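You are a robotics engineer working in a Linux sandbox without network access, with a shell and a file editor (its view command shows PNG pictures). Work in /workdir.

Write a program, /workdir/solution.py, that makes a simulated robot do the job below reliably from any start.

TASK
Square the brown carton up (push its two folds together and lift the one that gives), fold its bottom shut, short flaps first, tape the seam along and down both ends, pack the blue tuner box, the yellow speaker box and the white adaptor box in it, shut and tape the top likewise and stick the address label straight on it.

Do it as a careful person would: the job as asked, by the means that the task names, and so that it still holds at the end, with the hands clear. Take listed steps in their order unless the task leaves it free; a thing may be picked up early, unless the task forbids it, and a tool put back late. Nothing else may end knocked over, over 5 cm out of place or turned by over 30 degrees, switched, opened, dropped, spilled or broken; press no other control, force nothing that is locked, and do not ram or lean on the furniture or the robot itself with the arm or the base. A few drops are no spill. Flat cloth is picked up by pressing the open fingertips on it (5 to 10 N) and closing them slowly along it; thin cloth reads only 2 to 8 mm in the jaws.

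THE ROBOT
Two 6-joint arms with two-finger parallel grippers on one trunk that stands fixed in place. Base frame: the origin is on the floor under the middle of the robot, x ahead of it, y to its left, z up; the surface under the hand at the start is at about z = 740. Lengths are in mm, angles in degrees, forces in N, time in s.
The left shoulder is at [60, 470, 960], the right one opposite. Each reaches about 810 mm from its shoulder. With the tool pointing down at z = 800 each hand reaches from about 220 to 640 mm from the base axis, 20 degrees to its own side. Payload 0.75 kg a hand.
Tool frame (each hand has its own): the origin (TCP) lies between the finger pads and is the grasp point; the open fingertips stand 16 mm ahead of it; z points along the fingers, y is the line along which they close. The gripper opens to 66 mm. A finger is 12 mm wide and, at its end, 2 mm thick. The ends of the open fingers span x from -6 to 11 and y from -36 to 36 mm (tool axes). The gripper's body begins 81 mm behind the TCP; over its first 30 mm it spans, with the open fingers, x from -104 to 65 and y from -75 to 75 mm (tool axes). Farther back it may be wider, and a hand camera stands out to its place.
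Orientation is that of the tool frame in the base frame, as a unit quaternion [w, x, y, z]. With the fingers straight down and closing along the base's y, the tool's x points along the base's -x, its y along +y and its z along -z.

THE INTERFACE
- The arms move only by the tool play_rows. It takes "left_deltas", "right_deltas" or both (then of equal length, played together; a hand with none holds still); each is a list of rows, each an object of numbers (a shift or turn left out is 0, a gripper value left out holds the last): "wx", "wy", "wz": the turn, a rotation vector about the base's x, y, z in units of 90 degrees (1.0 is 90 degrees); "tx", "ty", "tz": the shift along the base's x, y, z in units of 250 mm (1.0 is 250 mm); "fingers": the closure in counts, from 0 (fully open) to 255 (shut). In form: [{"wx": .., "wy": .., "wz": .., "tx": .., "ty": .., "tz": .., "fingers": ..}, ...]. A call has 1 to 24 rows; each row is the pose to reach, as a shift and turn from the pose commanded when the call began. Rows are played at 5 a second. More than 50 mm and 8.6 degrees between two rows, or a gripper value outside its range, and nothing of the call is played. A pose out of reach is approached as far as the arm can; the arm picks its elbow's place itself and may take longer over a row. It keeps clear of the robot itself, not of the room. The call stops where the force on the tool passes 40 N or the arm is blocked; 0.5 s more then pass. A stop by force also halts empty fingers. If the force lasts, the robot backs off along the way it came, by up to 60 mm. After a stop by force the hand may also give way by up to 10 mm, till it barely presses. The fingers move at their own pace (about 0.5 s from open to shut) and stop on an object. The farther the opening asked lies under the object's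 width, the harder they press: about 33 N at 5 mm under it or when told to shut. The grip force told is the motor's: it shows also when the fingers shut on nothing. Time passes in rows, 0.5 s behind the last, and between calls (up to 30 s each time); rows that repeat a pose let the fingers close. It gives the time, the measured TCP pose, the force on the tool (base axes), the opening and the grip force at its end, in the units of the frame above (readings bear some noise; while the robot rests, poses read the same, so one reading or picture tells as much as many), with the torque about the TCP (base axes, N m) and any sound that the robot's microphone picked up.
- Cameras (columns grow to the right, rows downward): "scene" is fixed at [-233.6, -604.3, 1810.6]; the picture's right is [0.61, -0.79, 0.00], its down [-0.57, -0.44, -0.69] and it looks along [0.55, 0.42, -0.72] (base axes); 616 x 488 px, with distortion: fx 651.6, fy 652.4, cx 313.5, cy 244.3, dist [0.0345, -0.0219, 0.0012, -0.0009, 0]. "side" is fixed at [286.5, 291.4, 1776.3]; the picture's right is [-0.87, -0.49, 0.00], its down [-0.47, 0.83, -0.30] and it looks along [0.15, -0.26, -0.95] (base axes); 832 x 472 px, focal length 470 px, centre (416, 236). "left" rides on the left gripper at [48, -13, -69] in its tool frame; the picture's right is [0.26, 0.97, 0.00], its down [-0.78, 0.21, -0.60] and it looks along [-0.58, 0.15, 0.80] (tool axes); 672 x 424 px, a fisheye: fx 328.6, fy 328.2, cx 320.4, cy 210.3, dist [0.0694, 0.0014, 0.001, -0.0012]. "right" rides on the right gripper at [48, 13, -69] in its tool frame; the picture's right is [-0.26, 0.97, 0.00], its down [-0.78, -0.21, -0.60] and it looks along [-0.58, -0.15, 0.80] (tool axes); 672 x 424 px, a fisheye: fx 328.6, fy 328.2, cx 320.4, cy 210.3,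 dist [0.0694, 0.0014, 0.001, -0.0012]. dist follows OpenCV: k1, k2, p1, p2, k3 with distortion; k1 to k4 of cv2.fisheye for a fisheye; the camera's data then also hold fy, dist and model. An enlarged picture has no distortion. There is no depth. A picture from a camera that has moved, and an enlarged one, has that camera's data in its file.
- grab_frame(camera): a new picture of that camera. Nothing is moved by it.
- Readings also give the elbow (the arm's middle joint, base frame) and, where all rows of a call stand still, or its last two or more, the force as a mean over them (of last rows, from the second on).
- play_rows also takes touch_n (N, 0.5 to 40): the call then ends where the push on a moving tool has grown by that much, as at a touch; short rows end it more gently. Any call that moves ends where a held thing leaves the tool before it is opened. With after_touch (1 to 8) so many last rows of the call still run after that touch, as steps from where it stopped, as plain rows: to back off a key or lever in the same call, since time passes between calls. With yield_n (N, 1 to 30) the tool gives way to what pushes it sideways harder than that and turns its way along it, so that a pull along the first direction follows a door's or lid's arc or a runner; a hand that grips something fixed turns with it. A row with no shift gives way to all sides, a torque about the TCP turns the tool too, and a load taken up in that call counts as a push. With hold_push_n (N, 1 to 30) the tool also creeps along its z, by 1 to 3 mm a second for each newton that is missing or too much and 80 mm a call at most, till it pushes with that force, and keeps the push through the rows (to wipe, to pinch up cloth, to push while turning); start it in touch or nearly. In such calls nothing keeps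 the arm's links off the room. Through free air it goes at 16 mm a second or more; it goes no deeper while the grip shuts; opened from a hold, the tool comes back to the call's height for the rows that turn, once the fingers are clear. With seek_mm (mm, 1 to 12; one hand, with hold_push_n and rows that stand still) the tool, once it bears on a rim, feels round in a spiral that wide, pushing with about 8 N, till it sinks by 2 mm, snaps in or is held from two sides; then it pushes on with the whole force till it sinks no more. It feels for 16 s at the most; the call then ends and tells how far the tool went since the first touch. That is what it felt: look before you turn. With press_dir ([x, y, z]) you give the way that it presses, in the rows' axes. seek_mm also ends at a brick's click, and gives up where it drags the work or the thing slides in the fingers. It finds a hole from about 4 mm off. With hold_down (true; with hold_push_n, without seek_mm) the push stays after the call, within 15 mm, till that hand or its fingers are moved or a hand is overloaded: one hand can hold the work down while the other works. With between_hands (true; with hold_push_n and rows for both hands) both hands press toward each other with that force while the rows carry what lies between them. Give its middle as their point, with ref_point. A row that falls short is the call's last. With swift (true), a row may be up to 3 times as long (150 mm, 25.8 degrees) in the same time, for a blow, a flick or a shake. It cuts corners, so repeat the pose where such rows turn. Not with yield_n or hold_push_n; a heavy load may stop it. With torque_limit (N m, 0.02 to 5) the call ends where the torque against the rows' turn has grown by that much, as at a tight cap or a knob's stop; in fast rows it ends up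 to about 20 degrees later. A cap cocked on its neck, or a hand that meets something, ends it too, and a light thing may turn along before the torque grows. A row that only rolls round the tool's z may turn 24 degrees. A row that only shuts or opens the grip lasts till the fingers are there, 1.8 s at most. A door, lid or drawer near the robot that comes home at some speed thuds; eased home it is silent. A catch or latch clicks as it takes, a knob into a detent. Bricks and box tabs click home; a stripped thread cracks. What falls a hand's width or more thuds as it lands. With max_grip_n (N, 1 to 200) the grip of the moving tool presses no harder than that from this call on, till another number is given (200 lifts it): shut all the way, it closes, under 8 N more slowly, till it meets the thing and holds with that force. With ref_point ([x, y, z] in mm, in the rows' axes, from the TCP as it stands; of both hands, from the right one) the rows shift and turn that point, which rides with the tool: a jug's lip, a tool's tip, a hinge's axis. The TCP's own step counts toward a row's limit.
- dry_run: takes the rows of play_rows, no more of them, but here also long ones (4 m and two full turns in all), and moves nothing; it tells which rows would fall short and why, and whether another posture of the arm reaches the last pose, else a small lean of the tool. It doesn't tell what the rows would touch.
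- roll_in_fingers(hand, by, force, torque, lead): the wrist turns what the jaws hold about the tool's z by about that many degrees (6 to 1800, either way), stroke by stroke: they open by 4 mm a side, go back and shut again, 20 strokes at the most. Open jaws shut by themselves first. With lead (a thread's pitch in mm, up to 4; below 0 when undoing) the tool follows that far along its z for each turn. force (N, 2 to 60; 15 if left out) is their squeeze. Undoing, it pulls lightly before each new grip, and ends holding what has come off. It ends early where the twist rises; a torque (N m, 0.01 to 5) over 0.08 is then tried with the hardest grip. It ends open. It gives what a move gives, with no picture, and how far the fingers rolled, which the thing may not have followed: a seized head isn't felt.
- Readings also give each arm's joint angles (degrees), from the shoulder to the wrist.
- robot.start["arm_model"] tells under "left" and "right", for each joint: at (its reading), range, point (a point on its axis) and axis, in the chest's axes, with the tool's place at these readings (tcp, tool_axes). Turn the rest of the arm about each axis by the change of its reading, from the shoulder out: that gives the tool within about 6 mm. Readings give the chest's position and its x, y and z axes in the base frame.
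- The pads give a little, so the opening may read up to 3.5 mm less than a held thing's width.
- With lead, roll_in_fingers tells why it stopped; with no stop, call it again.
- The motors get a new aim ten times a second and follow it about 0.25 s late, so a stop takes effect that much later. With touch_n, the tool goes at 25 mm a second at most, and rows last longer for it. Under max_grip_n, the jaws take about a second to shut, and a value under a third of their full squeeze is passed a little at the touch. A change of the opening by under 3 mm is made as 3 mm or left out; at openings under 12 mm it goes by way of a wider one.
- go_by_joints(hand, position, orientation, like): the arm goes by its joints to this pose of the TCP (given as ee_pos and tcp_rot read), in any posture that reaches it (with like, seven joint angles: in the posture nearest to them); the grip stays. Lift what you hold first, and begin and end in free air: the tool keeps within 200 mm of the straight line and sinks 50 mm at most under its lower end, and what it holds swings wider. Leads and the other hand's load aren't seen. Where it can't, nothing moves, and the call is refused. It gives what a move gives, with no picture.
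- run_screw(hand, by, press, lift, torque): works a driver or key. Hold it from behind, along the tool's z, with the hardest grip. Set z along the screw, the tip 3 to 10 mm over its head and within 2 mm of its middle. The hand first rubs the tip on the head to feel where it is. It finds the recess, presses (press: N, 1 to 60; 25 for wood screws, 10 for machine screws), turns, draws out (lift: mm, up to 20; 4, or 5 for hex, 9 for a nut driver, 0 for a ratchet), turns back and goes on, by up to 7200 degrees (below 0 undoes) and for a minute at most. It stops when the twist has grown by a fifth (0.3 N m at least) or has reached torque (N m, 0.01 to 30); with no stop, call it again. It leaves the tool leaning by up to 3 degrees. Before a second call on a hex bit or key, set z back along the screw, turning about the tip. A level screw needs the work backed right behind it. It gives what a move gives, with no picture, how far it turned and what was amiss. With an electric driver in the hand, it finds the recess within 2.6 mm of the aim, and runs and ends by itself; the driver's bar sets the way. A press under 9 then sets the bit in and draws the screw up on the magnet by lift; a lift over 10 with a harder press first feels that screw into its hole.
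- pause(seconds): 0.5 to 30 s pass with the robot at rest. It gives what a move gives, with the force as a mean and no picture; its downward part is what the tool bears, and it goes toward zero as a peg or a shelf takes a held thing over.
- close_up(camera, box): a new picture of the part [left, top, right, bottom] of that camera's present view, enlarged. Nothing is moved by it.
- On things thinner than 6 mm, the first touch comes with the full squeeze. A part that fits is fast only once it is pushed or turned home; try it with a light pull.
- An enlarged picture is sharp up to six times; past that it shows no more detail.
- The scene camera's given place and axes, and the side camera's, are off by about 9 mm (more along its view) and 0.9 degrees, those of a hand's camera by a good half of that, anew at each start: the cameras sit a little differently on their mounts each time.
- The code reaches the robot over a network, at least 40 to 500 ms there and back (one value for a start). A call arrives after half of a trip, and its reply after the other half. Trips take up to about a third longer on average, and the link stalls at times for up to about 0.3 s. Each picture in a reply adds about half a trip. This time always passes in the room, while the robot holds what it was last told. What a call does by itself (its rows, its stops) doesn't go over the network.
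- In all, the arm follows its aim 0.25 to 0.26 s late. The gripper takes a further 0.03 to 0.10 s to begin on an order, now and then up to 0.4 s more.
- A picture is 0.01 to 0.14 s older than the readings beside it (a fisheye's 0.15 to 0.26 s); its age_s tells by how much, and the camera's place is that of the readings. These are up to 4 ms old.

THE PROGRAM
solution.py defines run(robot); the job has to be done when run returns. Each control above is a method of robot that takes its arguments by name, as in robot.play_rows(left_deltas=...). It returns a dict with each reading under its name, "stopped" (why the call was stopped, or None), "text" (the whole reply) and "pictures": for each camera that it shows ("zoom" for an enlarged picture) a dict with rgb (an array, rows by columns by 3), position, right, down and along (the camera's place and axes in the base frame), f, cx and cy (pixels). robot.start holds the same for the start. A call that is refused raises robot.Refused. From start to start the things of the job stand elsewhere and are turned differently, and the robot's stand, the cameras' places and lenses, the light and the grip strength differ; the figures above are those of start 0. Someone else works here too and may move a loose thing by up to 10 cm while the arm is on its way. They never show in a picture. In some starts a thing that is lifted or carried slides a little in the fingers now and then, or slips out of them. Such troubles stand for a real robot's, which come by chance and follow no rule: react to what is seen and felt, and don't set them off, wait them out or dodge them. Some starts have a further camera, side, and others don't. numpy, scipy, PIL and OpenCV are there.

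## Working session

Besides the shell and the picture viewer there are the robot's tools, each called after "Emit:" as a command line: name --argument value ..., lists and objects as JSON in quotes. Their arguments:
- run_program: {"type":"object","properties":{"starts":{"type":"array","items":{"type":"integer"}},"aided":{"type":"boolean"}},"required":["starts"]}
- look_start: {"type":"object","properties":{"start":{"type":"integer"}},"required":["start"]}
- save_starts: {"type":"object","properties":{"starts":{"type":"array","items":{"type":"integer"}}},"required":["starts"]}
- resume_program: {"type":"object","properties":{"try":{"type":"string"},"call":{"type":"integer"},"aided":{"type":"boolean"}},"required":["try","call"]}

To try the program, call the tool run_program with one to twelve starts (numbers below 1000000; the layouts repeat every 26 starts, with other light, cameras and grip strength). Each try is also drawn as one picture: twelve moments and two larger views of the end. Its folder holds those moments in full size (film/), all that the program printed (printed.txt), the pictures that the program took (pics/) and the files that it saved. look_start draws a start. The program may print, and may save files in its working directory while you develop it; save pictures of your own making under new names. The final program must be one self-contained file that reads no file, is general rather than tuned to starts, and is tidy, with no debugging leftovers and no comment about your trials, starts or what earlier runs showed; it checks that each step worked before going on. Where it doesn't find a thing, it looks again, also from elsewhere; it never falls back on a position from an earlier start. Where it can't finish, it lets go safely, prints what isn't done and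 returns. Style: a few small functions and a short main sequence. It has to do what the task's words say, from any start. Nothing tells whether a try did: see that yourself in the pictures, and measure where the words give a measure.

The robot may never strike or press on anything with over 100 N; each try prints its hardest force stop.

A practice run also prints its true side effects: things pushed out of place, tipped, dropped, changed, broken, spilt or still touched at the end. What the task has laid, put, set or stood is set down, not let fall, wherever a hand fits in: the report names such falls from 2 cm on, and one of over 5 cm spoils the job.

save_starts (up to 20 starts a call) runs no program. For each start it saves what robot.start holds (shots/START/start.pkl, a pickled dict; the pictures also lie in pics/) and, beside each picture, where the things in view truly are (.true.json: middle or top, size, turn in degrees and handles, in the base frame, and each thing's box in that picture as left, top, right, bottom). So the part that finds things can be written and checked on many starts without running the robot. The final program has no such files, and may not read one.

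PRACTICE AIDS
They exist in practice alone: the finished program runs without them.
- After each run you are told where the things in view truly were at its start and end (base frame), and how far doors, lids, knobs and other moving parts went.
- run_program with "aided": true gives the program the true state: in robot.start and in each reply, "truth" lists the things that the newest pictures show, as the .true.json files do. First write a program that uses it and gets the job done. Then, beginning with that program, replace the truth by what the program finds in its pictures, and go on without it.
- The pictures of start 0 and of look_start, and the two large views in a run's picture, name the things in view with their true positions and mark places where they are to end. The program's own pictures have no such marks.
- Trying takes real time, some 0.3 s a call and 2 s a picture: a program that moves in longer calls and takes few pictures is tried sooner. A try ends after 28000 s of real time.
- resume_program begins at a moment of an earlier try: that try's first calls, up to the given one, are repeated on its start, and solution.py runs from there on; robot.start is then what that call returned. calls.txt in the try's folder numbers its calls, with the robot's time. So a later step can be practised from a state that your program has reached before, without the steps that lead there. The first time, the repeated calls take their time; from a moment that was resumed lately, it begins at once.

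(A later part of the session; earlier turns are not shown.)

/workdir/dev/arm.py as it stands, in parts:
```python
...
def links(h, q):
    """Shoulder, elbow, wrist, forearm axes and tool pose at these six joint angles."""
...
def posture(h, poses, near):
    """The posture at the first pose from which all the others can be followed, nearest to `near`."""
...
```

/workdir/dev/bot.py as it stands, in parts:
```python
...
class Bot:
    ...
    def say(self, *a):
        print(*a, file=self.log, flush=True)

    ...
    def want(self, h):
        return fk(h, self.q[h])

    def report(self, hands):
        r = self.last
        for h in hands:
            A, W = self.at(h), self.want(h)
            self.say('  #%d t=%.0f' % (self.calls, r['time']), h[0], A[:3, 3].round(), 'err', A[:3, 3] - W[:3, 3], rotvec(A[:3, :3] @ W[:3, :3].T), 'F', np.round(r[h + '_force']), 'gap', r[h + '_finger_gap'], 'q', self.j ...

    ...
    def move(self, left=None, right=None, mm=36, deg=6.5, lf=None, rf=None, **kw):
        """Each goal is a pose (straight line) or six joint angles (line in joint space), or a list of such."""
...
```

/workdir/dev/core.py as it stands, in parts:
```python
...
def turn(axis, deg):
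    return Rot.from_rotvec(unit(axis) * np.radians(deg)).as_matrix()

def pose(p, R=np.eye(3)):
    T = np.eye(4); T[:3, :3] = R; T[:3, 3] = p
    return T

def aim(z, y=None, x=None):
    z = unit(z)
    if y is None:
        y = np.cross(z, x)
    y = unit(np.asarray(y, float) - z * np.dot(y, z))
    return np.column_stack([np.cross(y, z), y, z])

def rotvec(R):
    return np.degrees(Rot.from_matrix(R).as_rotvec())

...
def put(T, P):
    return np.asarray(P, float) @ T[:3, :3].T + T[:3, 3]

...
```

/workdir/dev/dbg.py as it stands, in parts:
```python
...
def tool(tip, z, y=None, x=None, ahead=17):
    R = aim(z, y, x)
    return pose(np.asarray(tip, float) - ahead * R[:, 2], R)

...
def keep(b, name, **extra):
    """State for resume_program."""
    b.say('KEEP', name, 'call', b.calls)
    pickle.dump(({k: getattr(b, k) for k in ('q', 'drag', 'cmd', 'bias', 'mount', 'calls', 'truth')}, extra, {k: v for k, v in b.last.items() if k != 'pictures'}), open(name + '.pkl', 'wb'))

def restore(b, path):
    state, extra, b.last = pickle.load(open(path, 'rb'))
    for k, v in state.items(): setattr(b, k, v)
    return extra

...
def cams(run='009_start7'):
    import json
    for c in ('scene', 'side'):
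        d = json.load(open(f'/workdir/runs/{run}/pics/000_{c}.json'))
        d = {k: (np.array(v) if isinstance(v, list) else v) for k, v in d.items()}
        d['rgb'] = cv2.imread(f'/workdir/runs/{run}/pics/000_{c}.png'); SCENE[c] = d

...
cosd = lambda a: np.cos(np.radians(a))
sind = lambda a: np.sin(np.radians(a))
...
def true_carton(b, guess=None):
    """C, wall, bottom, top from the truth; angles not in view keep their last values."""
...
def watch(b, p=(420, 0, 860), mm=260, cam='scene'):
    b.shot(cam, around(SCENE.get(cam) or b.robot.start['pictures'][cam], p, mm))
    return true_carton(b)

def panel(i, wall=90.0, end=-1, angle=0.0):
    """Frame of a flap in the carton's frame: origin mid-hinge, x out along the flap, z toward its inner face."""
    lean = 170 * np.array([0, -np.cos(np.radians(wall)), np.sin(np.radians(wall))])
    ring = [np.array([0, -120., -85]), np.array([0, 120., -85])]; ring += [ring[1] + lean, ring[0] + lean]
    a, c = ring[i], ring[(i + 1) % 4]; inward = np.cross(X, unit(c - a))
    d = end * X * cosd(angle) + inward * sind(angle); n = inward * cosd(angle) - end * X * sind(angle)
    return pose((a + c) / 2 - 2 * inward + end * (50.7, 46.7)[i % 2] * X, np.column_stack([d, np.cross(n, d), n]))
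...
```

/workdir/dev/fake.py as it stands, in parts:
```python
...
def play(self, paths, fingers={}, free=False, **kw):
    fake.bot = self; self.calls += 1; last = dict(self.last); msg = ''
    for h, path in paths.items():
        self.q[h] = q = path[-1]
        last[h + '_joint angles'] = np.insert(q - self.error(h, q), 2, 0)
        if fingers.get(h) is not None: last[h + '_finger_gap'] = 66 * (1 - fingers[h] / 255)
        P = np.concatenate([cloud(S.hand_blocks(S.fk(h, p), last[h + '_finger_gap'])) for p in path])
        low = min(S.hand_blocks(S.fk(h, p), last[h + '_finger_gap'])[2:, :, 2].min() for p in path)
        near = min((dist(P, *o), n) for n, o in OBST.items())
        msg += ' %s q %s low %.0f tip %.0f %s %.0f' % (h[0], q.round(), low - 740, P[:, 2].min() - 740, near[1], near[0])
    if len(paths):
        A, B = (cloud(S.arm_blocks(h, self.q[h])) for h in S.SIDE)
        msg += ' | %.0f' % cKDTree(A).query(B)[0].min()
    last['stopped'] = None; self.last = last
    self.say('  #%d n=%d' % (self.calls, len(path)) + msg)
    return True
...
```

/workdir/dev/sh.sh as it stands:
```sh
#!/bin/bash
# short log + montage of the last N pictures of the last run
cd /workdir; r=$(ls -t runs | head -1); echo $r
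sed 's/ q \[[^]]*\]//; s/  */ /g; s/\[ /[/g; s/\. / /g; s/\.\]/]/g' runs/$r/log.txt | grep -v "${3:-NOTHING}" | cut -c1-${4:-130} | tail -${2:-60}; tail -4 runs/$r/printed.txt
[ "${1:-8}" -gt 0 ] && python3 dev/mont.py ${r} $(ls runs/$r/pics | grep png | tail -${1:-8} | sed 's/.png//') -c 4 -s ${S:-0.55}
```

View /workdir/start0/pics/000_scene.png

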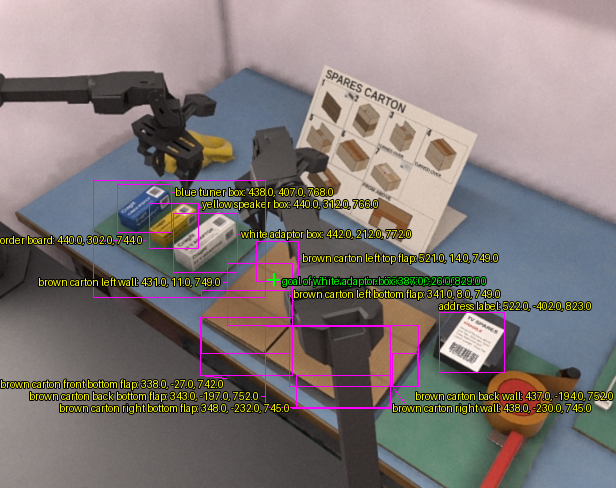

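View /workdir/start0/pics/000_side.png

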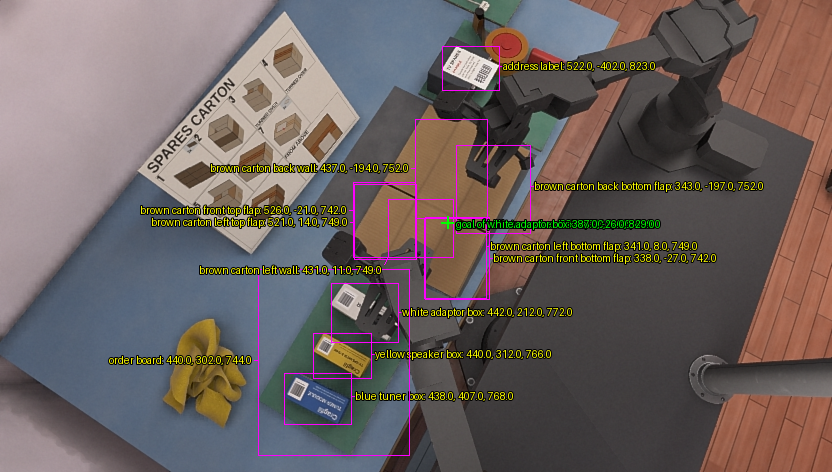

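```bash
cd /workdir; ls runs/020_start7; tail -25 runs/020_start7/calls.txt | cut -c1-400; cat runs/020_start7/log.txt | cut -c1-200 | head -20; python3 - <<'E'
import pickle
s=pickle.load(open('/workdir/shots/7/start.pkl','rb'))
print([k for k in s.keys()])
print(s['text'][:3000])
E
```

```text
calls.txt
film
film.png
log.txt
pics
printed.txt
solution.py
stand.pkl
67 111.5 s play_rows
68 111.9 s close_up
69 115.4 s play_rows
70 115.8 s close_up
71 118.6 s play_rows
72 119.0 s close_up
73 123.3 s play_rows
74 129.1 s play_rows
75 133.2 s play_rows
76 134.6 s play_rows
77 135.7 s play_rows
78 136.1 s close_up
79 138.0 s play_rows
80 139.7 s play_rows
81 140.1 s close_up
82 143.1 s play_rows
83 143.5 s close_up
84 146.2 s play_rows
85 146.6 s close_up
86 148.5 s play_rows
87 148.9 s close_up
88 150.9 s play_rows
89 151.3 s close_up
90 153.4 s play_rows
91 153.8 s close_up
   TRUE mid [410. -45. 780.] x [100.  -5.  -0.] y [  5. 100.  -0.] wall 25.0  b:- 0 0 -0 t:- 0 0 -0 res 0.5
  #73 t=123 l [ 384.  326. 1007.] err [ 4.1 -3.5  7.1] [ 1.  -0.4 -1. ] F [-0.  1. -5.] gap 0.0 q [ 24.  -0. 100.  -1.  80.  24.]  
  #73 t=123 r [ 333. -278. 1029.] err [2.6 2.1 8.7] [ 0.8 -0.7  0.2] F [ 2.  2. -6.] gap 35.0 q [  7. -14. 127.  58.  68.  77.]  
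  #74 t=129 r [ 301. -339.  886.] err [-3.  -0.   1.5] [-0.   0.1 -0.1] F [2. 2. 4.] gap 35.0 q [ 57.   5. 134. -46.  67.  71.]  
  #75 t=133 r [227. -92. 918.] err [-1.5 -0.7  2.8] [-0.2 -0.1 -0.1] F [0. 2. 3.] gap 35.0 q [  90.   17.  137. -114.   66.   66.]  
  #76 t=135 r [225. -90. 896.] err [-2.8  0.6 59.9] [-0.4 -0.   0.6] F [ 0. -6.  4.] gap 35.0 q [  90.   22.  137. -117.   67.   70.]  
  #77 t=136 r [226. -90. 896.] err [-60.3 -35.5  74.6] [-0.2 -0.   0.3] F [ 1. -7.  4.] gap 35.0 q [  90.   22.  137. -116.   67.   70.]  
   TRUE mid [410. -45. 780.] x [100.  -5.  -0.] y [  5. 100.  -0.] wall 25.0  b:0 0 0 -0 t:- - 0 -0 res 0.5
  #79 t=138 r [226. -90. 895.] err [-60.1 -35.3  74.3] [-0.2 -0.2  0.2] F [ 0. -6.  4.] gap 0.0 q [  90.   22.  137. -116.   67.   70.]  
  #80 t=140 r [226. -89. 935.] err [-60.4 -34.1  74. ] [-0.4 -0.3  0.5] F [-1.  5. -7.] gap 0.0 q [  90.   14.  137. -113.   64.   62.]  
   TRUE mid [410. -45. 780.] x [100.  -5.  -0.] y [  5. 100.  -0.] wall 25.0  b:0 0 0 -0 t:- - 0 -0 res 0.5
  #82 t=143 r [ 260.  -96. 1106.] err [-59.4 -34.1  74.9] [ 0.4 -1.4  1. ] F [-1.  1. -5.] gap 0.0 q [ 68. -14. 108. -18.  43. -30.]  
   TRUE mid [410. -45. 780.] x [100.  -5.  -0.] y [  5. 100.  -0.] wall 25.0  b:0 0 0 -0 t:- 0 0 - res 0.5
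  #84 t=146 r [ 347. -109. 1104.] err [-60.  -36.7  74.8] [ 0.4 -1.   0.1] F [-9. -7. -6.] gap 0.0 q [ 37.   9.  78.  34.  80. -56.]  
   TRUE mid [410. -45. 780.] x [100.  -5.  -0.] y [  5. 100.  -0.] wall 25.0  b:0 0 0 -0 t:- 0 0 -0 res 0.5
  #86 t=148 r [ 348. -109. 1076.] err [-59.  -36.4  76.3] [ 0.5 -0.8  0. ] F [2. 2. 4.] gap 0.0 q [ 37.   9.  83.  35.  76. -59.]  
   TRUE mid [410. -45. 780.] x [100.  -5.  -0.] y [  5. 100.  -0.] wall 25.0  b:0 0 0 -0 t:- 0 0 -0 res 0.5
  #88 t=151 r [ 348. -109. 1076.] err [-59.2 -35.9  76.2] [ 0.6 -0.7  0.1] F [1. 2. 4.] gap 35.0 q [ 37.   9.  84.  35.  76. -59.]  
   TRUE mid [410. -45. 780.] x [100.  -5.  -0.] y [  5. 100.  -0.] wall 25.0  b:0 0 0 -0 t:- 0 0 -0 res 0.5
  #90 t=153 r [ 360. -140. 1122.] err [-57.5 -32.8  74. ] [ 0.4 -0.7  0.2] F [ 1.  0. -6.] gap 35.0 q [ 33.   8.  76.  35.  85. -58.]  
['stopped', 'text', 'time', 'left_ee_pos', 'left_tcp_rot', 'left_force', 'left_ft_torque', 'left_finger_gap', 'left_grip_force', 'left_joint angles', 'left_elbow', 'right_ee_pos', 'right_tcp_rot', 'right_force', 'right_ft_torque', 'right_finger_gap', 'right_grip_force', 'right_joint angles', 'right_elbow', 'chest position', 'chest axes', 'pictures', 'arm_model']
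time: 0.0
left_ee_pos: [392.2, 262.3, 997.9]
left_tcp_rot: [-0.004, 0.001, 1.0, 0.003]
left_force: [0.5, -0.5, -0.2]
left_ft_torque: [0.02, 0.0, 0.0]
left_finger_gap: 66.0
left_grip_force: 0.0
left_joint angles: [32.0, 7.5, 0.0, 92.4, 0.1, 80.7, 31.8]
left_elbow: [143.0, 417.9, 1249.9]
right_ee_pos: [344.9, -76.7, 966.6]
right_tcp_rot: [-0.003, 0.0, 1.0, -0.006]
right_force: [-0.6, 0.9, 0.6]
right_ft_torque: [0.02, 0.01, -0.01]
right_finger_gap: 66.0
right_grip_force: 0.0
right_joint angles: [54.1, 27.2, 0.0, 69.2, -0.1, 84.4, 54.1]
right_elbow: [171.1, -316.2, 1200.1]
chest position: [0.0, -0.1, 959.9]
chest axes: [[1.0, 0.0, 0.0], [0.0, 1.0, 0.0], [0.0, 0.0, 1.0]]
```

```bash
cd /workdir/dev; cat > e12.py <<'E'
def dry(b, h, poses):
    C = b.cmd[h]; rows = []
    for T in poses:
        rows.append(dict(zip(('tx', 'ty', 'tz', 'wx', 'wy', 'wz'), map(float, np.r_[(T[:3, 3] - C[:3, 3]) / 250, rotvec(T[:3, :3] @ C[:3, :3].T) / 90]))))
    try:
        r = b.robot.dry_run(**{h + '_deltas': rows})
        return r
    except b.robot.Refused as e:
        return {'text': 'REFUSED ' + str(e)}

def run(robot):
    b = Bot(robot); restore(b, '/workdir/runs/014_start7/half.pkl'); cams()
    b.move(left=pose([380, 330, 1000], aim(-Z, Y)), right=pose([400, -150, 1020], aim([1, 0, -1], Y)), rf=120, free=1)
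    b.say(b.last['text'])
    R = aim(X, Y)
    for x in (440, 400, 360, 320, 280, 240):
        r = dry(b, 'right', [pose([x, -100, z], R) for z in range(1000, 750, -20)])
        b.say('X', x, {k: v for k, v in r.items() if k != 'text'}, r['text'])
E
./mk.sh core.py arm.py see.py bot.py steps.py dbg.py e12.py
```

```text
(no output)
```

Emit:
resume_program --try "014_start7" --call 72 --aided true

```text
start 7: the program ran to its end; ended at 127 s after 7 calls; force stops 0; side effects: none; picture: runs/021_start7/film.png
truly, at the start (base frame, mm): brown carton middle [391.0, 70.0, 742.0], turned -90.0 degrees; blue tuner box middle [547.0, 318.0, 768.0], turned -86.0 degrees; brown carton inside top [346.0, 70.0, 829.0], turned -90.0 degrees; yellow speaker box middle [452.0, 317.0, 766.0], turned -89.0 degrees; white adaptor box middle [352.0, 316.0, 772.0], turned -92.0 degrees; address label middle [513.0, -354.0, 823.0], turned -95.0 degrees; brown carton back wall middle [391.0, -100.0, 752.0], turned to 178.0 degrees (shut 90.0, open 0.0); brown carton back bottom flap middle [298.0, -100.0, 752.0], turned to 0.1 degrees (shut 90.0, open 0.0); brown carton right wall middle [392.0, -135.0, 745.0], turned to 2.0 degrees (shut 90.0, open 0.0); brown carton right bottom flap middle [302.0, -136.0, 745.0], turned to -0.1 degrees (shut 90.0, open 0.0); brown carton back top flap middle [485.0, -99.0, 752.0], turned to 0.1 degrees (shut 90.0, open 0.0); order board middle [442.0, 317.0, 744.0], turned -89.0 degrees; brown carton right top flap middle [482.0, -135.0, 745.0], turned to -0.1 degrees (shut 90.0, open 0.0); brown carton front bottom flap middle [297.0, 69.0, 742.0], turned to -0.0 degrees (shut 90.0, open 0.0); brown carton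 left wall middle [390.0, 105.0, 749.0], turned to 2.0 degrees (shut 90.0, open 0.0); brown carton left bottom flap middle [300.0, 105.0, 749.0], turned to 0.1 degrees (shut 90.0, open 0.0)
truly, at the end (base frame, mm): brown carton middle [414.0, 32.0, 742.0], turned -93.0 degrees; blue tuner box middle [547.0, 318.0, 768.0], turned -86.0 degrees; brown carton inside top [369.0, 34.0, 828.0], turned -93.0 degrees; yellow speaker box middle [452.0, 317.0, 766.0], turned -89.0 degrees; white adaptor box middle [352.0, 316.0, 772.0], turned -92.0 degrees; address label middle [513.0, -354.0, 823.0], turned -95.0 degrees; brown carton back wall middle [406.0, -122.0, 818.0], turned to 155.0 degrees (shut 90.0, open 0.0); brown carton back top flap middle [499.0, -127.0, 817.0], turned to 0.1 degrees (shut 90.0, open 0.0); brown carton back bottom flap middle [312.0, -117.0, 817.0], turned to 0.1 degrees (shut 90.0, open 0.0); brown carton right wall middle [403.0, -166.0, 778.0], turned to 25.0 degrees (shut 90.0, open 0.0); brown carton right top flap middle [493.0, -170.0, 778.0], turned to -0.1 degrees (shut 90.0, open 0.0); brown carton right bottom flap middle [313.0, -161.0, 778.0], turned to -0.1 degrees (shut 90.0, open 0.0); order board middle [442.0, 317.0, 744.0], turned -89.0 degrees; brown carton left wall middle [416.0, 76.0, 781.0], turned to 25.0 degrees (shut 90.0, open 0.0); brown carton left bottom flap middle [326.0, 81.0, 781.0], turned to 0.1 degrees (shut 90.0, open 0.0); brown carton left top flap middle [506.0, 71.0, 781.0], turned to 0.1 degrees (shut 90.0, open 0.0)
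truly, parts that move: brown carton back wall turns from 90 (shut) to 0 (open) degrees: 178 at the start, 155 to 178 on the way, 155 at the end; brown carton back bottom flap turns from 90 (shut) to 0 (open) degrees: 0.1 at the start, 0.1 to 0.1 on the way, 0.1 at the end; brown carton right wall turns from 90 (shut) to 0 (open) degrees: 2 at the start, 2 to 25 on the way, 25 at the end; brown carton right bottom flap turns from 90 (shut) to 0 (open) degrees: -0.1 at the start, -0.1 to -0.1 on the way, -0.1 at the end; brown carton back top flap turns from 90 (shut) to 0 (open) degrees: 0.1 at the start, 0.1 to 0.1 on the way, 0.1 at the end; brown carton right top flap turns from 90 (shut) to 0 (open) degrees: -0.1 at the start, -0.1 to -0.1 on the way, -0.1 at the end; brown carton front bottom flap turns from 90 (shut) to 0 (open) degrees: -0 at the start, -0 to -0 on the way, -0 at the end; brown carton left wall turns from 90 (shut) to 0 (open) degrees: 2 at the start, 2 to 25 on the way, 25 at the end
```

```bash
cd /workdir; cut -c1-900 runs/021_start7/log.txt
```

```text
  #73 t=124 l [ 384.  328. 1007.] err [ 3.7 -2.3  7.2] [ 1.1 -0.4 -0.8] F [ 0.  1. -6.] gap 0.0 q [ 24.  -0. 100.  -1.  80.  24.]  
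  #73 t=124 r [ 401. -145. 1029.] err [0.7 5.4 9.2] [-0.4  0.9  1. ] F [ 8. 10.  0.] gap 35.0 q [ 58.   6.  99. -45.  57.  76.]  
time: 124.3
left_ee_pos: [384.9, 330.3, 1008.4]
left_tcp_rot: [0.015, -0.017, 0.999, 0.026]
left_force: [0.0, 0.8, -5.7]
left_ft_torque: [-0.1, -0.16, -0.02]
left_finger_gap: 0.0
left_grip_force: 21.1
left_joint angles: [25.2, -0.4, 0.0, 100.5, -3.6, 79.8, 27.8]
left_elbow: [112.0, 444.9, 1260.2]
right_ee_pos: [398.1, -133.5, 1032.8]
right_tcp_rot: [0.391, -0.028, 0.92, 0.017]
right_force: [7.8, 10.5, 0.5]
right_ft_torque: [0.19, 0.02, 0.11]
right_finger_gap: 35.0
right_grip_force: 0.0
right_joint angles: [59.2, 6.0, 0.0, 99.6, -46.7, 54.1, 77.1]
right_elbow: [106.1, -392.0, 1251.9]
left joints allow a turn about the tool's z of: [200.0, -140.0]
right joints allow a turn about the tool's z of: [90.0, -250.0]
chest position: [0.0, -0.1, 959.9]
chest axes: [[1.0, 0.0, 0.0], [0.0, 1.0, 0.0], [0.0, 0.0, 1.0]]
stops so far: 1, the hardest at 40 N
X 440 {'stopped': None, 'every row is in reach': '', 'truth': [{'name': 'brown carton', 'centre': [414.0, 32.0, 742.0], 'size': [240.0, 101.0, 4.0], 'yaw': -93.0, 'tilt': 0, 'foot_top_z': [740.0, 743.0]}, {'name': 'blue tuner box', 'centre': [547.0, 318.0, 768.0], 'size': [120.0, 50.0, 40.0], 'yaw': -86.0, 'tilt': 0, 'foot_top_z': [748.0, 788.0]}, {'name': 'brown carton inside', 'top': [369.0, 34.0, 828.0], 'size': [228.0, 158.0], 'yaw': -93.0}, {'name': 'yellow speaker box', 'centre': [452.0, 317.0, 766.0], 'size': [110.0, 42.0, 36.0], 'yaw': -89.0, 'tilt': 0, 'foot_top_z': [748.0, 784.0]}, {'name': 'white adaptor box', 'centre': [352.0, 316.0, 772.0], 'size': [140.0, 54.0, 48.0], 'yaw': -92.0, 'tilt': 0, 'foot_top_z': [748.0, 796.0]}, {'name': 'address label', 'centre': [513.0, -354.0, 823.0], 'size': [76.0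, 114.0, 0.0], 'yaw': -95.0, 'tilt': 0, 'foot_top_z': [822.0, 824.0]}, {'name': 
X 400 {'stopped': None, 'right hand would fall short': "row 10, 11, 12, 13 (row 10: the arm would meet the robot's body; short by 5.0 mm and 0.0 degrees; no clear posture reaches the last pose from here; it does with the tool turned by [0.0, 15.0, 0.0] degrees about the base axes)", 'truth': [{'name': 'brown carton', 'centre': [414.0, 32.0, 742.0], 'size': [240.0, 101.0, 4.0], 'yaw': -93.0, 'tilt': 0, 'foot_top_z': [740.0, 743.0]}, {'name': 'blue tuner box', 'centre': [547.0, 318.0, 768.0], 'size': [120.0, 50.0, 40.0], 'yaw': -86.0, 'tilt': 0, 'foot_top_z': [748.0, 788.0]}, {'name': 'brown carton inside', 'top': [369.0, 34.0, 828.0], 'size': [228.0, 158.0], 'yaw': -93.0}, {'name': 'yellow speaker box', 'centre': [452.0, 317.0, 766.0], 'size': [110.0, 42.0, 36.0], 'yaw': -89.0, 'tilt': 0, 'foot_top_z': [748.0, 784.0]}, {'name': 'white adaptor box', 'centre': [352.0, 316.0, 772.0], 'size':
X 360 {'stopped': None, 'right hand would fall short': "row 8, 9, 10, 11, 12, 13 (row 8: the arm would meet the robot's body; short by 6.0 mm and 0.0 degrees; no clear posture reaches the last pose from here; it does with the tool turned by [0.0, 30.0, 0.0] degrees about the base axes)", 'truth': [{'name': 'brown carton', 'centre': [414.0, 32.0, 742.0], 'size': [240.0, 101.0, 4.0], 'yaw': -93.0, 'tilt': 0, 'foot_top_z': [740.0, 743.0]}, {'name': 'blue tuner box', 'centre': [547.0, 318.0, 768.0], 'size': [120.0, 50.0, 40.0], 'yaw': -86.0, 'tilt': 0, 'foot_top_z': [748.0, 788.0]}, {'name': 'brown carton inside', 'top': [369.0, 34.0, 828.0], 'size': [228.0, 158.0], 'yaw': -93.0}, {'name': 'yellow speaker box', 'centre': [452.0, 317.0, 766.0], 'size': [110.0, 42.0, 36.0], 'yaw': -89.0, 'tilt': 0, 'foot_top_z': [748.0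, 784.0]}, {'name': 'white adaptor box', 'centre': [352.0, 316.0, 772.0], 's
X 320 {'stopped': None, 'right hand would fall short': "row 8, 9, 10, 11, 12, 13 (row 8: the arm would meet the robot's body; short by 16.0 mm and 0.0 degrees; no clear posture reaches the last pose from here)", 'truth': [{'name': 'brown carton', 'centre': [414.0, 32.0, 742.0], 'size': [240.0, 101.0, 4.0], 'yaw': -93.0, 'tilt': 0, 'foot_top_z': [740.0, 743.0]}, {'name': 'blue tuner box', 'centre': [547.0, 318.0, 768.0], 'size': [120.0, 50.0, 40.0], 'yaw': -86.0, 'tilt': 0, 'foot_top_z': [748.0, 788.0]}, {'name': 'brown carton inside', 'top': [369.0, 34.0, 828.0], 'size': [228.0, 158.0], 'yaw': -93.0}, {'name': 'yellow speaker box', 'centre': [452.0, 317.0, 766.0], 'size': [110.0, 42.0, 36.0], 'yaw': -89.0, 'tilt': 0, 'foot_top_z': [748.0, 784.0]}, {'name': 'white adaptor box', 'centre': [352.0, 316.0, 772.0], 'size': [140.0, 54.0, 48.0], 'yaw': -92.0, 'tilt': 0, 'foot_top_z': [748.0, 796
X 280 {'stopped': None, 'right hand would fall short': "row 8, 9, 10, 11, 12, 13 (row 8: the arm would meet the robot's body; short by 16.0 mm and 0.0 degrees; no clear posture reaches the last pose from here)", 'truth': [{'name': 'brown carton', 'centre': [414.0, 32.0, 742.0], 'size': [240.0, 101.0, 4.0], 'yaw': -93.0, 'tilt': 0, 'foot_top_z': [740.0, 743.0]}, {'name': 'blue tuner box', 'centre': [547.0, 318.0, 768.0], 'size': [120.0, 50.0, 40.0], 'yaw': -86.0, 'tilt': 0, 'foot_top_z': [748.0, 788.0]}, {'name': 'brown carton inside', 'top': [369.0, 34.0, 828.0], 'size': [228.0, 158.0], 'yaw': -93.0}, {'name': 'yellow speaker box', 'centre': [452.0, 317.0, 766.0], 'size': [110.0, 42.0, 36.0], 'yaw': -89.0, 'tilt': 0, 'foot_top_z': [748.0, 784.0]}, {'name': 'white adaptor box', 'centre': [352.0, 316.0, 772.0], 'size':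 [140.0, 54.0, 48.0], 'yaw': -92.0, 'tilt': 0, 'foot_top_z': [748.0, 796
X 240 {'stopped': None, 'right hand would fall short': "row 7, 8, 9, 10, 11, 12, 13 (row 7: the arm would meet the robot's body; short by 21.0 mm and 0.0 degrees; no clear posture reaches the last pose from here)", 'truth': [{'name': 'brown carton', 'centre': [414.0, 32.0, 742.0], 'size': [240.0, 101.0, 4.0], 'yaw': -93.0, 'tilt': 0, 'foot_top_z': [740.0, 743.0]}, {'name': 'blue tuner box', 'centre': [547.0, 318.0, 768.0], 'size': [120.0, 50.0, 40.0], 'yaw': -86.0, 'tilt': 0, 'foot_top_z': [748.0, 788.0]}, {'name': 'brown carton inside', 'top': [369.0, 34.0, 828.0], 'size': [228.0, 158.0], 'yaw': -93.0}, {'name': 'yellow speaker box', 'centre': [452.0, 317.0, 766.0], 'size': [110.0, 42.0, 36.0], 'yaw': -89.0, 'tilt': 0, 'foot_top_z': [748.0, 784.0]}, {'name': 'white adaptor box', 'centre': [352.0, 316.0, 772.0], 'size': [140.0, 54.0, 48.0], 'yaw': -92.0, 'tilt': 0, 'foot_top_z': [748.0, 
```

```bash
cd /workdir/dev
python3 - <<'E'
s=open('bot.py').read()
s=s.replace("""if 'sound' in l or 'hear' in l] or '')""","""if 'sound' in l or 'hear' in l or 'short' in l] or '')""")
open('bot.py','w').write(s)
s=open('fake.py').read()
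s=s.replace("""        msg += ' %s q %s low""","""        W = np.array([S.links(h, p)[2] for p in path]); body = np.maximum(W[:, 0] - 230, W[:, 2] - 900).min()
        if body < 0: msg += ' BODY %.0f' % body
        msg += ' %s q %s low""")
open('fake.py','w').write(s)
E
cat > e11.py <<'E'
def run(robot):
    b = Bot(robot); restore(b, '/workdir/runs/014_start7/half.pkl'); cams()
    C, s = true_carton(b); R = C[:3, :3]; V = lambda *v: R @ np.array(v, float)
    F = C @ panel(2, s['wall']); P = 27
    z = V(cosd(25) * cosd(P), sind(25) * cosd(P), -sind(P))
    n = V(sind(P), 0, cosd(P))
    T = lambda d: tool(put(F, [86.5 - 28, 0, 0]) + V(0, 70, 14) - d * z, z, y=-n)
    def held(a, lift, dx):
        pivot = put(C, [137, 0, -89]); M = pose(pivot + [dx, 0, lift]) @ pose([0, 0, 0], turn(R[:, 1], a)) @ pose(-pivot)
        return M @ T(0)
    b.move(left=pose([380, 330, 1000], aim(-Z, Y)), right=pose([330, -280, 1020], b.want('right')[:3, :3]), rf=0, free=1)
    b.move(right=posture('right', [pose([0, 0, 60]) @ T(60), T(60), T(0), held(0, 40, 0), held(45, 50, -100), held(70, 30, -220)], b.q['right']), free=1)
    b.move(right=T(60), free=1)
    b.move(right=T(0), mm=15); watch(b)
    b.move(right=[T(0)] * 3, rf=255); watch(b)
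    b.move(right=held(0, 60, 0), mm=12); watch(b)
    b.move(right=[held(20, 60, -30), held(45, 60, -100)], mm=20); watch(b)
    b.move(right=[held(65, 60, -170)], mm=20); watch(b)
    keep(b, 'hang')
E
./mk.sh core.py arm.py see.py bot.py steps.py dbg.py e11.py; python3 fake.py | grep '#\|Err'
```

```text
  #73 n=16 l q [ 24.  -1. 103.   0.  78.  24.] low 49 tip 13 yellow 5 r q [  7. -14. 128.  57.  67.  77.] low 124 tip 124 feeder 89 | 520
  #74 n=36 r q [ 88.  14. 124. -87.  55.  51.] low 148 tip 122 feeder 173 | 339
  #75 n=2 r q [ 88.  23. 125. -95.  55.  65.] low 88 tip 86 oboard 279 | 355
  #76 n=5 r q [  80.   31.  119. -103.   51.   67.] low 61 tip 59 oboard 248 | 324
  #78 n=3 r q [  80.   31.  119. -103.   51.   67.] low 61 tip 61 oboard 248 | 324
  #80 n=6 r q [ 80.  21. 119. -95.  49.  55.] low 71 tip 71 oboard 254 | 301
  #82 n=9 r q [ 57.   9.  84.  -2.  60. -33.] low 144 tip 144 oboard 292 | 260
  #84 n=4 r q [ 47.  19.  64.  17.  83. -40.] low 352 tip 301 feeder 339 | 271
```

Emit:
resume_program --try "014_start7" --call 72 --aided true

```text
start 7: the program ran to its end; ended at 147 s after 14 calls; force stops 0; side effects: none; picture: runs/022_start7/film.png
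truly, at the start (base frame, mm): brown carton middle [391.0, 70.0, 742.0], turned -90.0 degrees; blue tuner box middle [547.0, 318.0, 768.0], turned -86.0 degrees; brown carton inside top [346.0, 70.0, 829.0], turned -90.0 degrees; yellow speaker box middle [452.0, 317.0, 766.0], turned -89.0 degrees; white adaptor box middle [352.0, 316.0, 772.0], turned -92.0 degrees; address label middle [513.0, -354.0, 823.0], turned -95.0 degrees; brown carton back wall middle [391.0, -100.0, 752.0], turned to 178.0 degrees (shut 90.0, open 0.0); brown carton back bottom flap middle [298.0, -100.0, 752.0], turned to 0.1 degrees (shut 90.0, open 0.0); brown carton right wall middle [392.0, -135.0, 745.0], turned to 2.0 degrees (shut 90.0, open 0.0); brown carton right bottom flap middle [302.0, -136.0, 745.0], turned to -0.1 degrees (shut 90.0, open 0.0); brown carton back top flap middle [485.0, -99.0, 752.0], turned to 0.1 degrees (shut 90.0, open 0.0); order board middle [442.0, 317.0, 744.0], turned -89.0 degrees; brown carton right top flap middle [482.0, -135.0, 745.0], turned to -0.1 degrees (shut 90.0, open 0.0); brown carton front bottom flap middle [297.0, 69.0, 742.0], turned to -0.0 degrees (shut 90.0, open 0.0); brown carton left wall middle [390.0, 105.0, 749.0], turned to 2.0 degrees (shut 90.0, open 0.0); brown carton left bottom flap middle [300.0, 105.0, 749.0], turned to 0.1 degrees (shut 90.0, open 0.0)
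truly, at the end (base frame, mm): brown carton middle [414.0, 32.0, 742.0], turned -93.0 degrees; blue tuner box middle [547.0, 318.0, 768.0], turned -86.0 degrees; brown carton inside top [369.0, 34.0, 828.0], turned -93.0 degrees; yellow speaker box middle [452.0, 317.0, 766.0], turned -89.0 degrees; white adaptor box middle [352.0, 316.0, 772.0], turned -92.0 degrees; address label middle [513.0, -354.0, 823.0], turned -95.0 degrees; order board middle [442.0, 317.0, 744.0], turned -89.0 degrees; brown carton back bottom flap middle [312.0, -117.0, 817.0], turned to 0.1 degrees (shut 90.0, open 0.0); brown carton back wall middle [406.0, -122.0, 818.0], turned to 155.0 degrees (shut 90.0, open 0.0); brown carton right bottom flap middle [313.0, -161.0, 778.0], turned to -0.1 degrees (shut 90.0, open 0.0); brown carton left wall middle [416.0, 76.0, 781.0], turned to 25.0 degrees (shut 90.0, open 0.0); brown carton left bottom flap middle [326.0, 81.0, 781.0], turned to 0.1 degrees (shut 90.0, open 0.0); brown carton back top flap middle [499.0, -127.0, 817.0], turned to 0.1 degrees (shut 90.0, open 0.0); brown carton left top flap middle [506.0, 71.0, 781.0], turned to 0.1 degrees (shut 90.0, open 0.0); brown carton right top flap middle [493.0, -170.0, 778.0], turned to -0.1 degrees (shut 90.0, open 0.0); brown carton front bottom flap middle [320.0, 37.0, 742.0], turned to 0.1 degrees (shut 90.0, open 0.0)
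truly, parts that move: brown carton back wall turns from 90 (shut) to 0 (open) degrees: 178 at the start, 155 to 178 on the way, 155 at the end; brown carton back bottom flap turns from 90 (shut) to 0 (open) degrees: 0.1 at the start, 0.1 to 0.1 on the way, 0.1 at the end; brown carton right wall turns from 90 (shut) to 0 (open) degrees: 2 at the start, 2 to 25 on the way, 25 at the end; brown carton right bottom flap turns from 90 (shut) to 0 (open) degrees: -0.1 at the start, -0.1 to -0.1 on the way, -0.1 at the end; brown carton back top flap turns from 90 (shut) to 0 (open) degrees: 0.1 at the start, 0.1 to 0.1 on the way, 0.1 at the end; brown carton right top flap turns from 90 (shut) to 0 (open) degrees: -0.1 at the start, -0.1 to -0.1 on the way, -0.1 at the end; brown carton front bottom flap turns from 90 (shut) to 0 (open) degrees: -0 at the start, -0 to 0.1 on the way, 0.1 at the end; brown carton left wall turns from 90 (shut) to 0 (open) degrees: 2 at the start, 2 to 25 on the way, 25 at the end
```

```bash
cd /workdir/dev; ./sh.sh 6 30 NOTHING 150
```

```text
022_start7
 TRUE mid [410 -45 780] x [100 -5 -0] y [5 100 -0] wall 25.0 b:- 0 0 -0 t:- 0 0 -0 res 0.5
 #73 t=123 l [384 326 1007] err [4.1 -3.5 7.1] [1 -0.4 -1 ] F [-0 1 -5] gap 0.0 
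 #73 t=123 r [332 -278 1030] err [2.4 2.4 9.8] [0.7 -0.9 0.4] F [3 2 -5] gap 66.0 
 #74 t=129 r [301 -251 896] err [-3 -0.4 0.7] [0.2 -0 -0 ] F [-2 -4 2] gap 66.0 
 #75 t=132 r [235 -73 929] err [-1.7 -1.7 2.4] [0.1 0.3 -0.3] F [-0 -7 2] gap 66.0 
 #76 t=134 r [234 -69 877] err [-2.5 2.8 10.3] [-0 -0.2 0.6] F [-0 1 4] gap 66.0 ["right hand out of reach, approached as far as the arm can: row 2 (r
 #77 t=135 r [235 -69 876] err [-51.4 -17 36.6] [-0.1 -0.4 0.7] F [-0 1 3] gap 66.0 ["right hand out of reach, approached as far as the arm can: row 1
 TRUE mid [410 -45 780] x [100 -5 -0] y [5 100 -0] wall 25.0 b:0 0 0 -0 t:- - 0 -0 res 0.5
 #79 t=137 r [235 -69 875] err [-51 -17.6 35.4] [-0.1 -0.4 0.8] F [0 3 2] gap 0.0 
 TRUE mid [410 -45 780] x [100 -5 -0] y [5 100 -0] wall 25.0 b:0 0 0 -0 t:- - 0 -0 res 0.5
 #81 t=140 r [236 -74 930] err [-50.6 -22 30.8] [-1.4 -0.3 0.5] F [1 0 -6] gap 0.0 
 TRUE mid [410 -45 780] x [100 -5 -0] y [5 100 -0] wall 25.0 b:0 0 0 -0 t:- - 0 -0 res 0.5
 #83 t=144 r [283 -82 1084] err [-49.7 -23.1 30.6] [-0.4 -1.1 0.9] F [-4 -9 -4] gap 0.0 
 TRUE mid [410 -45 780] x [100 -5 -0] y [5 100 -0] wall 25.0 b:0 0 0 -0 t:- 0 0 - res 0.6
 #85 t=146 r [304 -87 1111] err [-51.9 -22.9 33.9] [0.3 -1.1 0.8] F [-7 -8 -8] gap 0.0 
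 TRUE mid [410 -45 780] x [100 -5 -0] y [5 100 -0] wall 25.0 b:- 0 0 -0 t:- 0 0 -0 res 0.5
KEEP hang call 86
/workdir/runs/022_start7 6 (1352, 536)
```

View /tmp/m.png

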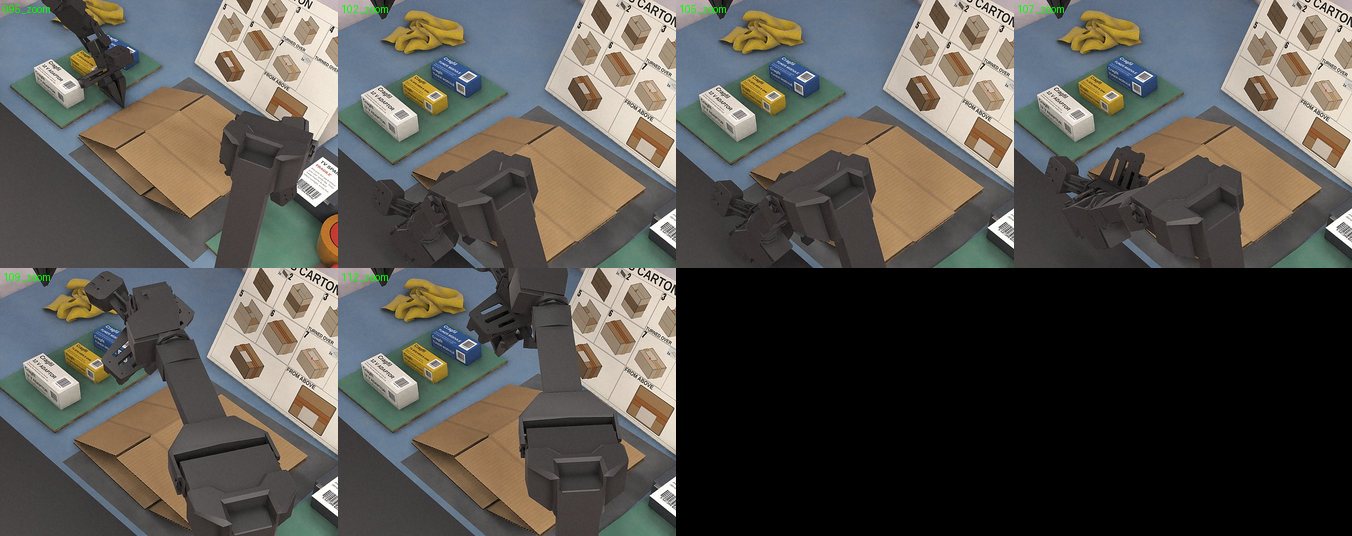

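```bash
cd /workdir; grep short runs/022_start7/log.txt | cut -c90-700; python3 - <<'E'
import pickle
s=pickle.load(open('/workdir/shots/7/start.pkl','rb'))
print(s['arm_model'].keys()); 
for k,v in s['arm_model'].items():
    print(k, str(v)[:1500]); 
    break
E
```

```text
66.0 q [ 88.  22. 124. -94.  55.  62.]  ["right hand out of reach, approached as far as the arm can: row 2 (row 2: the arm would meet the robot's body; short by 10.0 mm and 0.0 degrees)"]
ap 66.0 q [ 88.  22. 124. -94.  55.  63.]  ["right hand out of reach, approached as far as the arm can: row 1 (row 1: the arm would meet the robot's body; short by 18.0 mm and 1.0 degrees)"]
dict_keys(['left', 'right'])
left {'at': [31.99, 7.55, 0.0, 92.4, 0.06, 80.69, 31.84], 'range': [[-175.0, 175.0], [-104.0, 70.0], [0.0, 0.0], [2.0, 178.0], [-175.0, 175.0], [-105.0, 126.0], [-175.0, 175.0]], 'point': [[60.0, 470.0, -48.1], [60.0, 470.0, 0.0], [60.0, 470.0, 0.0], [143.5, 417.9, 289.6], [310.6, 313.5, 255.0], [394.1, 261.3, 237.7], [393.1, 261.8, 133.0]], 'axis': [[0.0, 0.0, -1.0], [0.5297, 0.8482, 0.0], [0.0, 0.0, 0.0], [0.5297, 0.8482, 0.0], [-0.8354, 0.5218, 0.1728], [0.5296, 0.8483, -0.0011], [0.0101, -0.005, 0.9999]], 'slides': [False, False, False, False, False, False, False], 'tcp': [392.2, 262.3, 38.0], 'tool_axes': [[-1.0, 0.0016, 0.0094], [0.0016, 1.0, 0.005], [-0.0093, 0.005, -0.9999]]}
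```

```bash
cd /workdir; python3 - <<'E'
import json,glob,pickle,numpy as np,cv2
names=set()
img=np.full((800,1400,3),255,np.uint8)
def px(p): return (int(700-p[1]*0.9),int(800-(p[0]-50)*0.9))
col={'brown carton':(0,100,200),'order board':(0,160,0),'address label':(200,0,200),'red tape gun':(0,0,255),'blue tuner box':(255,0,0),'yellow speaker box':(0,200,200),'white adaptor box':(120,120,120)}
for s in range(26):
    T={}
    for f in glob.glob(f'shots/{s}/pics/*.true.json')+glob.glob(f'shots/{s}/*.true.json'):
        d=json.load(open(f)); d=d if isinstance(d,list) else d.get('things',d)
        for t in d: T[t['name']]=t
    names|=set(T)
    f=lambda n:('%4d %4d %4d'%(*T[n]['centre'][:2],T[n]['yaw']) if n in T else ' '*14)
    print(s,'|'.join(f(n) for n in ('brown carton','order board','address label','red tape gun','packing board')), 'side' if glob.glob(f'shots/{s}/pics/*side.png') else '')
    for n,t in T.items():
        if 'centre' not in t or 'size' not in t or ('carton' in n and n!='brown carton'): continue
        a=np.radians(t['yaw']); R=np.array([[np.cos(a),-np.sin(a)],[np.sin(a),np.cos(a)]])
        w,h=t['size'][:2]; P=np.array([[-w,-h],[w,-h],[w,h],[-w,h]])/2
        if n=='brown carton': P=np.array([[-124,-137],[294,-137],[294,137],[-124,137]])
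        cv2.polylines(img,[np.array([px(p) for p in P@R.T+t['centre'][:2]])],True,col.get(n,(0,0,0)),1)
for x in range(100,900,100): cv2.putText(img,str(x),px((x,740)),0,.5,(0,0,0))
for y in range(-700,800,100): cv2.putText(img,str(y),px((70,y)),0,.5,(0,0,0))
cv2.imwrite('/tmp/m.png',img); print([n for n in names if 'carton' not in n])
E
```

```text
0  432  -24  -88| 440  302    1| 522 -402  -89|              |               side
1  467  125  -90| 467  380  -90| 537 -265  -90|              |               side
2  410   59  -84| 480  377  -95| 589 -297 -106|              | 507 -331 -106 side
3  452    1  -78| 465  296  -86| 545 -349  -93|              |               side
4               |              | 537 -365  -90|              |               side
5               | 482  318    1| 597 -410  -90|              |               side
6  454  100  -85| 548  377  -90| 528 -251  -89|              |               side
7  391   70  -90| 442  317  -89| 513 -354  -95|              |               side
8  419   97  -96|              | 558 -256  -98|              |               side
9               | 541  382  -91| 597 -250  -97|              |               side
10  480  158  -90| 472  467  -97| 538 -205  -96|              | 463 -252  -96 side
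11  468  123  -86| 591  404   91| 587 -265  -90|              |               side
12  427   61  -91| 493  350  -80| 555 -300  -89|              |               side
13  501    9  -90| 454  337   90| 536 -356  -93|              |               side
14  467   86 -104| 478  352  -89| 537 -315  -90|              |               side
15  472  -36  -75| 480  235  -94| 537 -415  -90|              |               side
16  463  -40  -78| 475  267  -90| 569 -408  -95|              |               side
17               | 434  273    0| 537 -415  -90|              |               side
18  428  117  -66| 446  390  -96| 516 -260  -93|              |               side
19  484  168 -107| 456  453  -82| 559 -209  -91|              |               side
20  447  140  -82| 434  464 -180| 537 -265  -90|              |               side
21  485   22  -83| 461  346    7| 583 -357  -92|              |               side
22  460  -17 -105| 491  300  -97| 561 -348  -94|              |               side
23               |              | 532 -303  -89|              |               side
24  467   75  -90| 467  330  -90| 537 -315  -90|              |               side
25  467   75  -90| 467  330  -90| 537 -315  -90|              |               side
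['address label', 'order board', 'label feeder', 'yellow speaker box', 'white adaptor box', 'blue tuner box', 'packing board']
```

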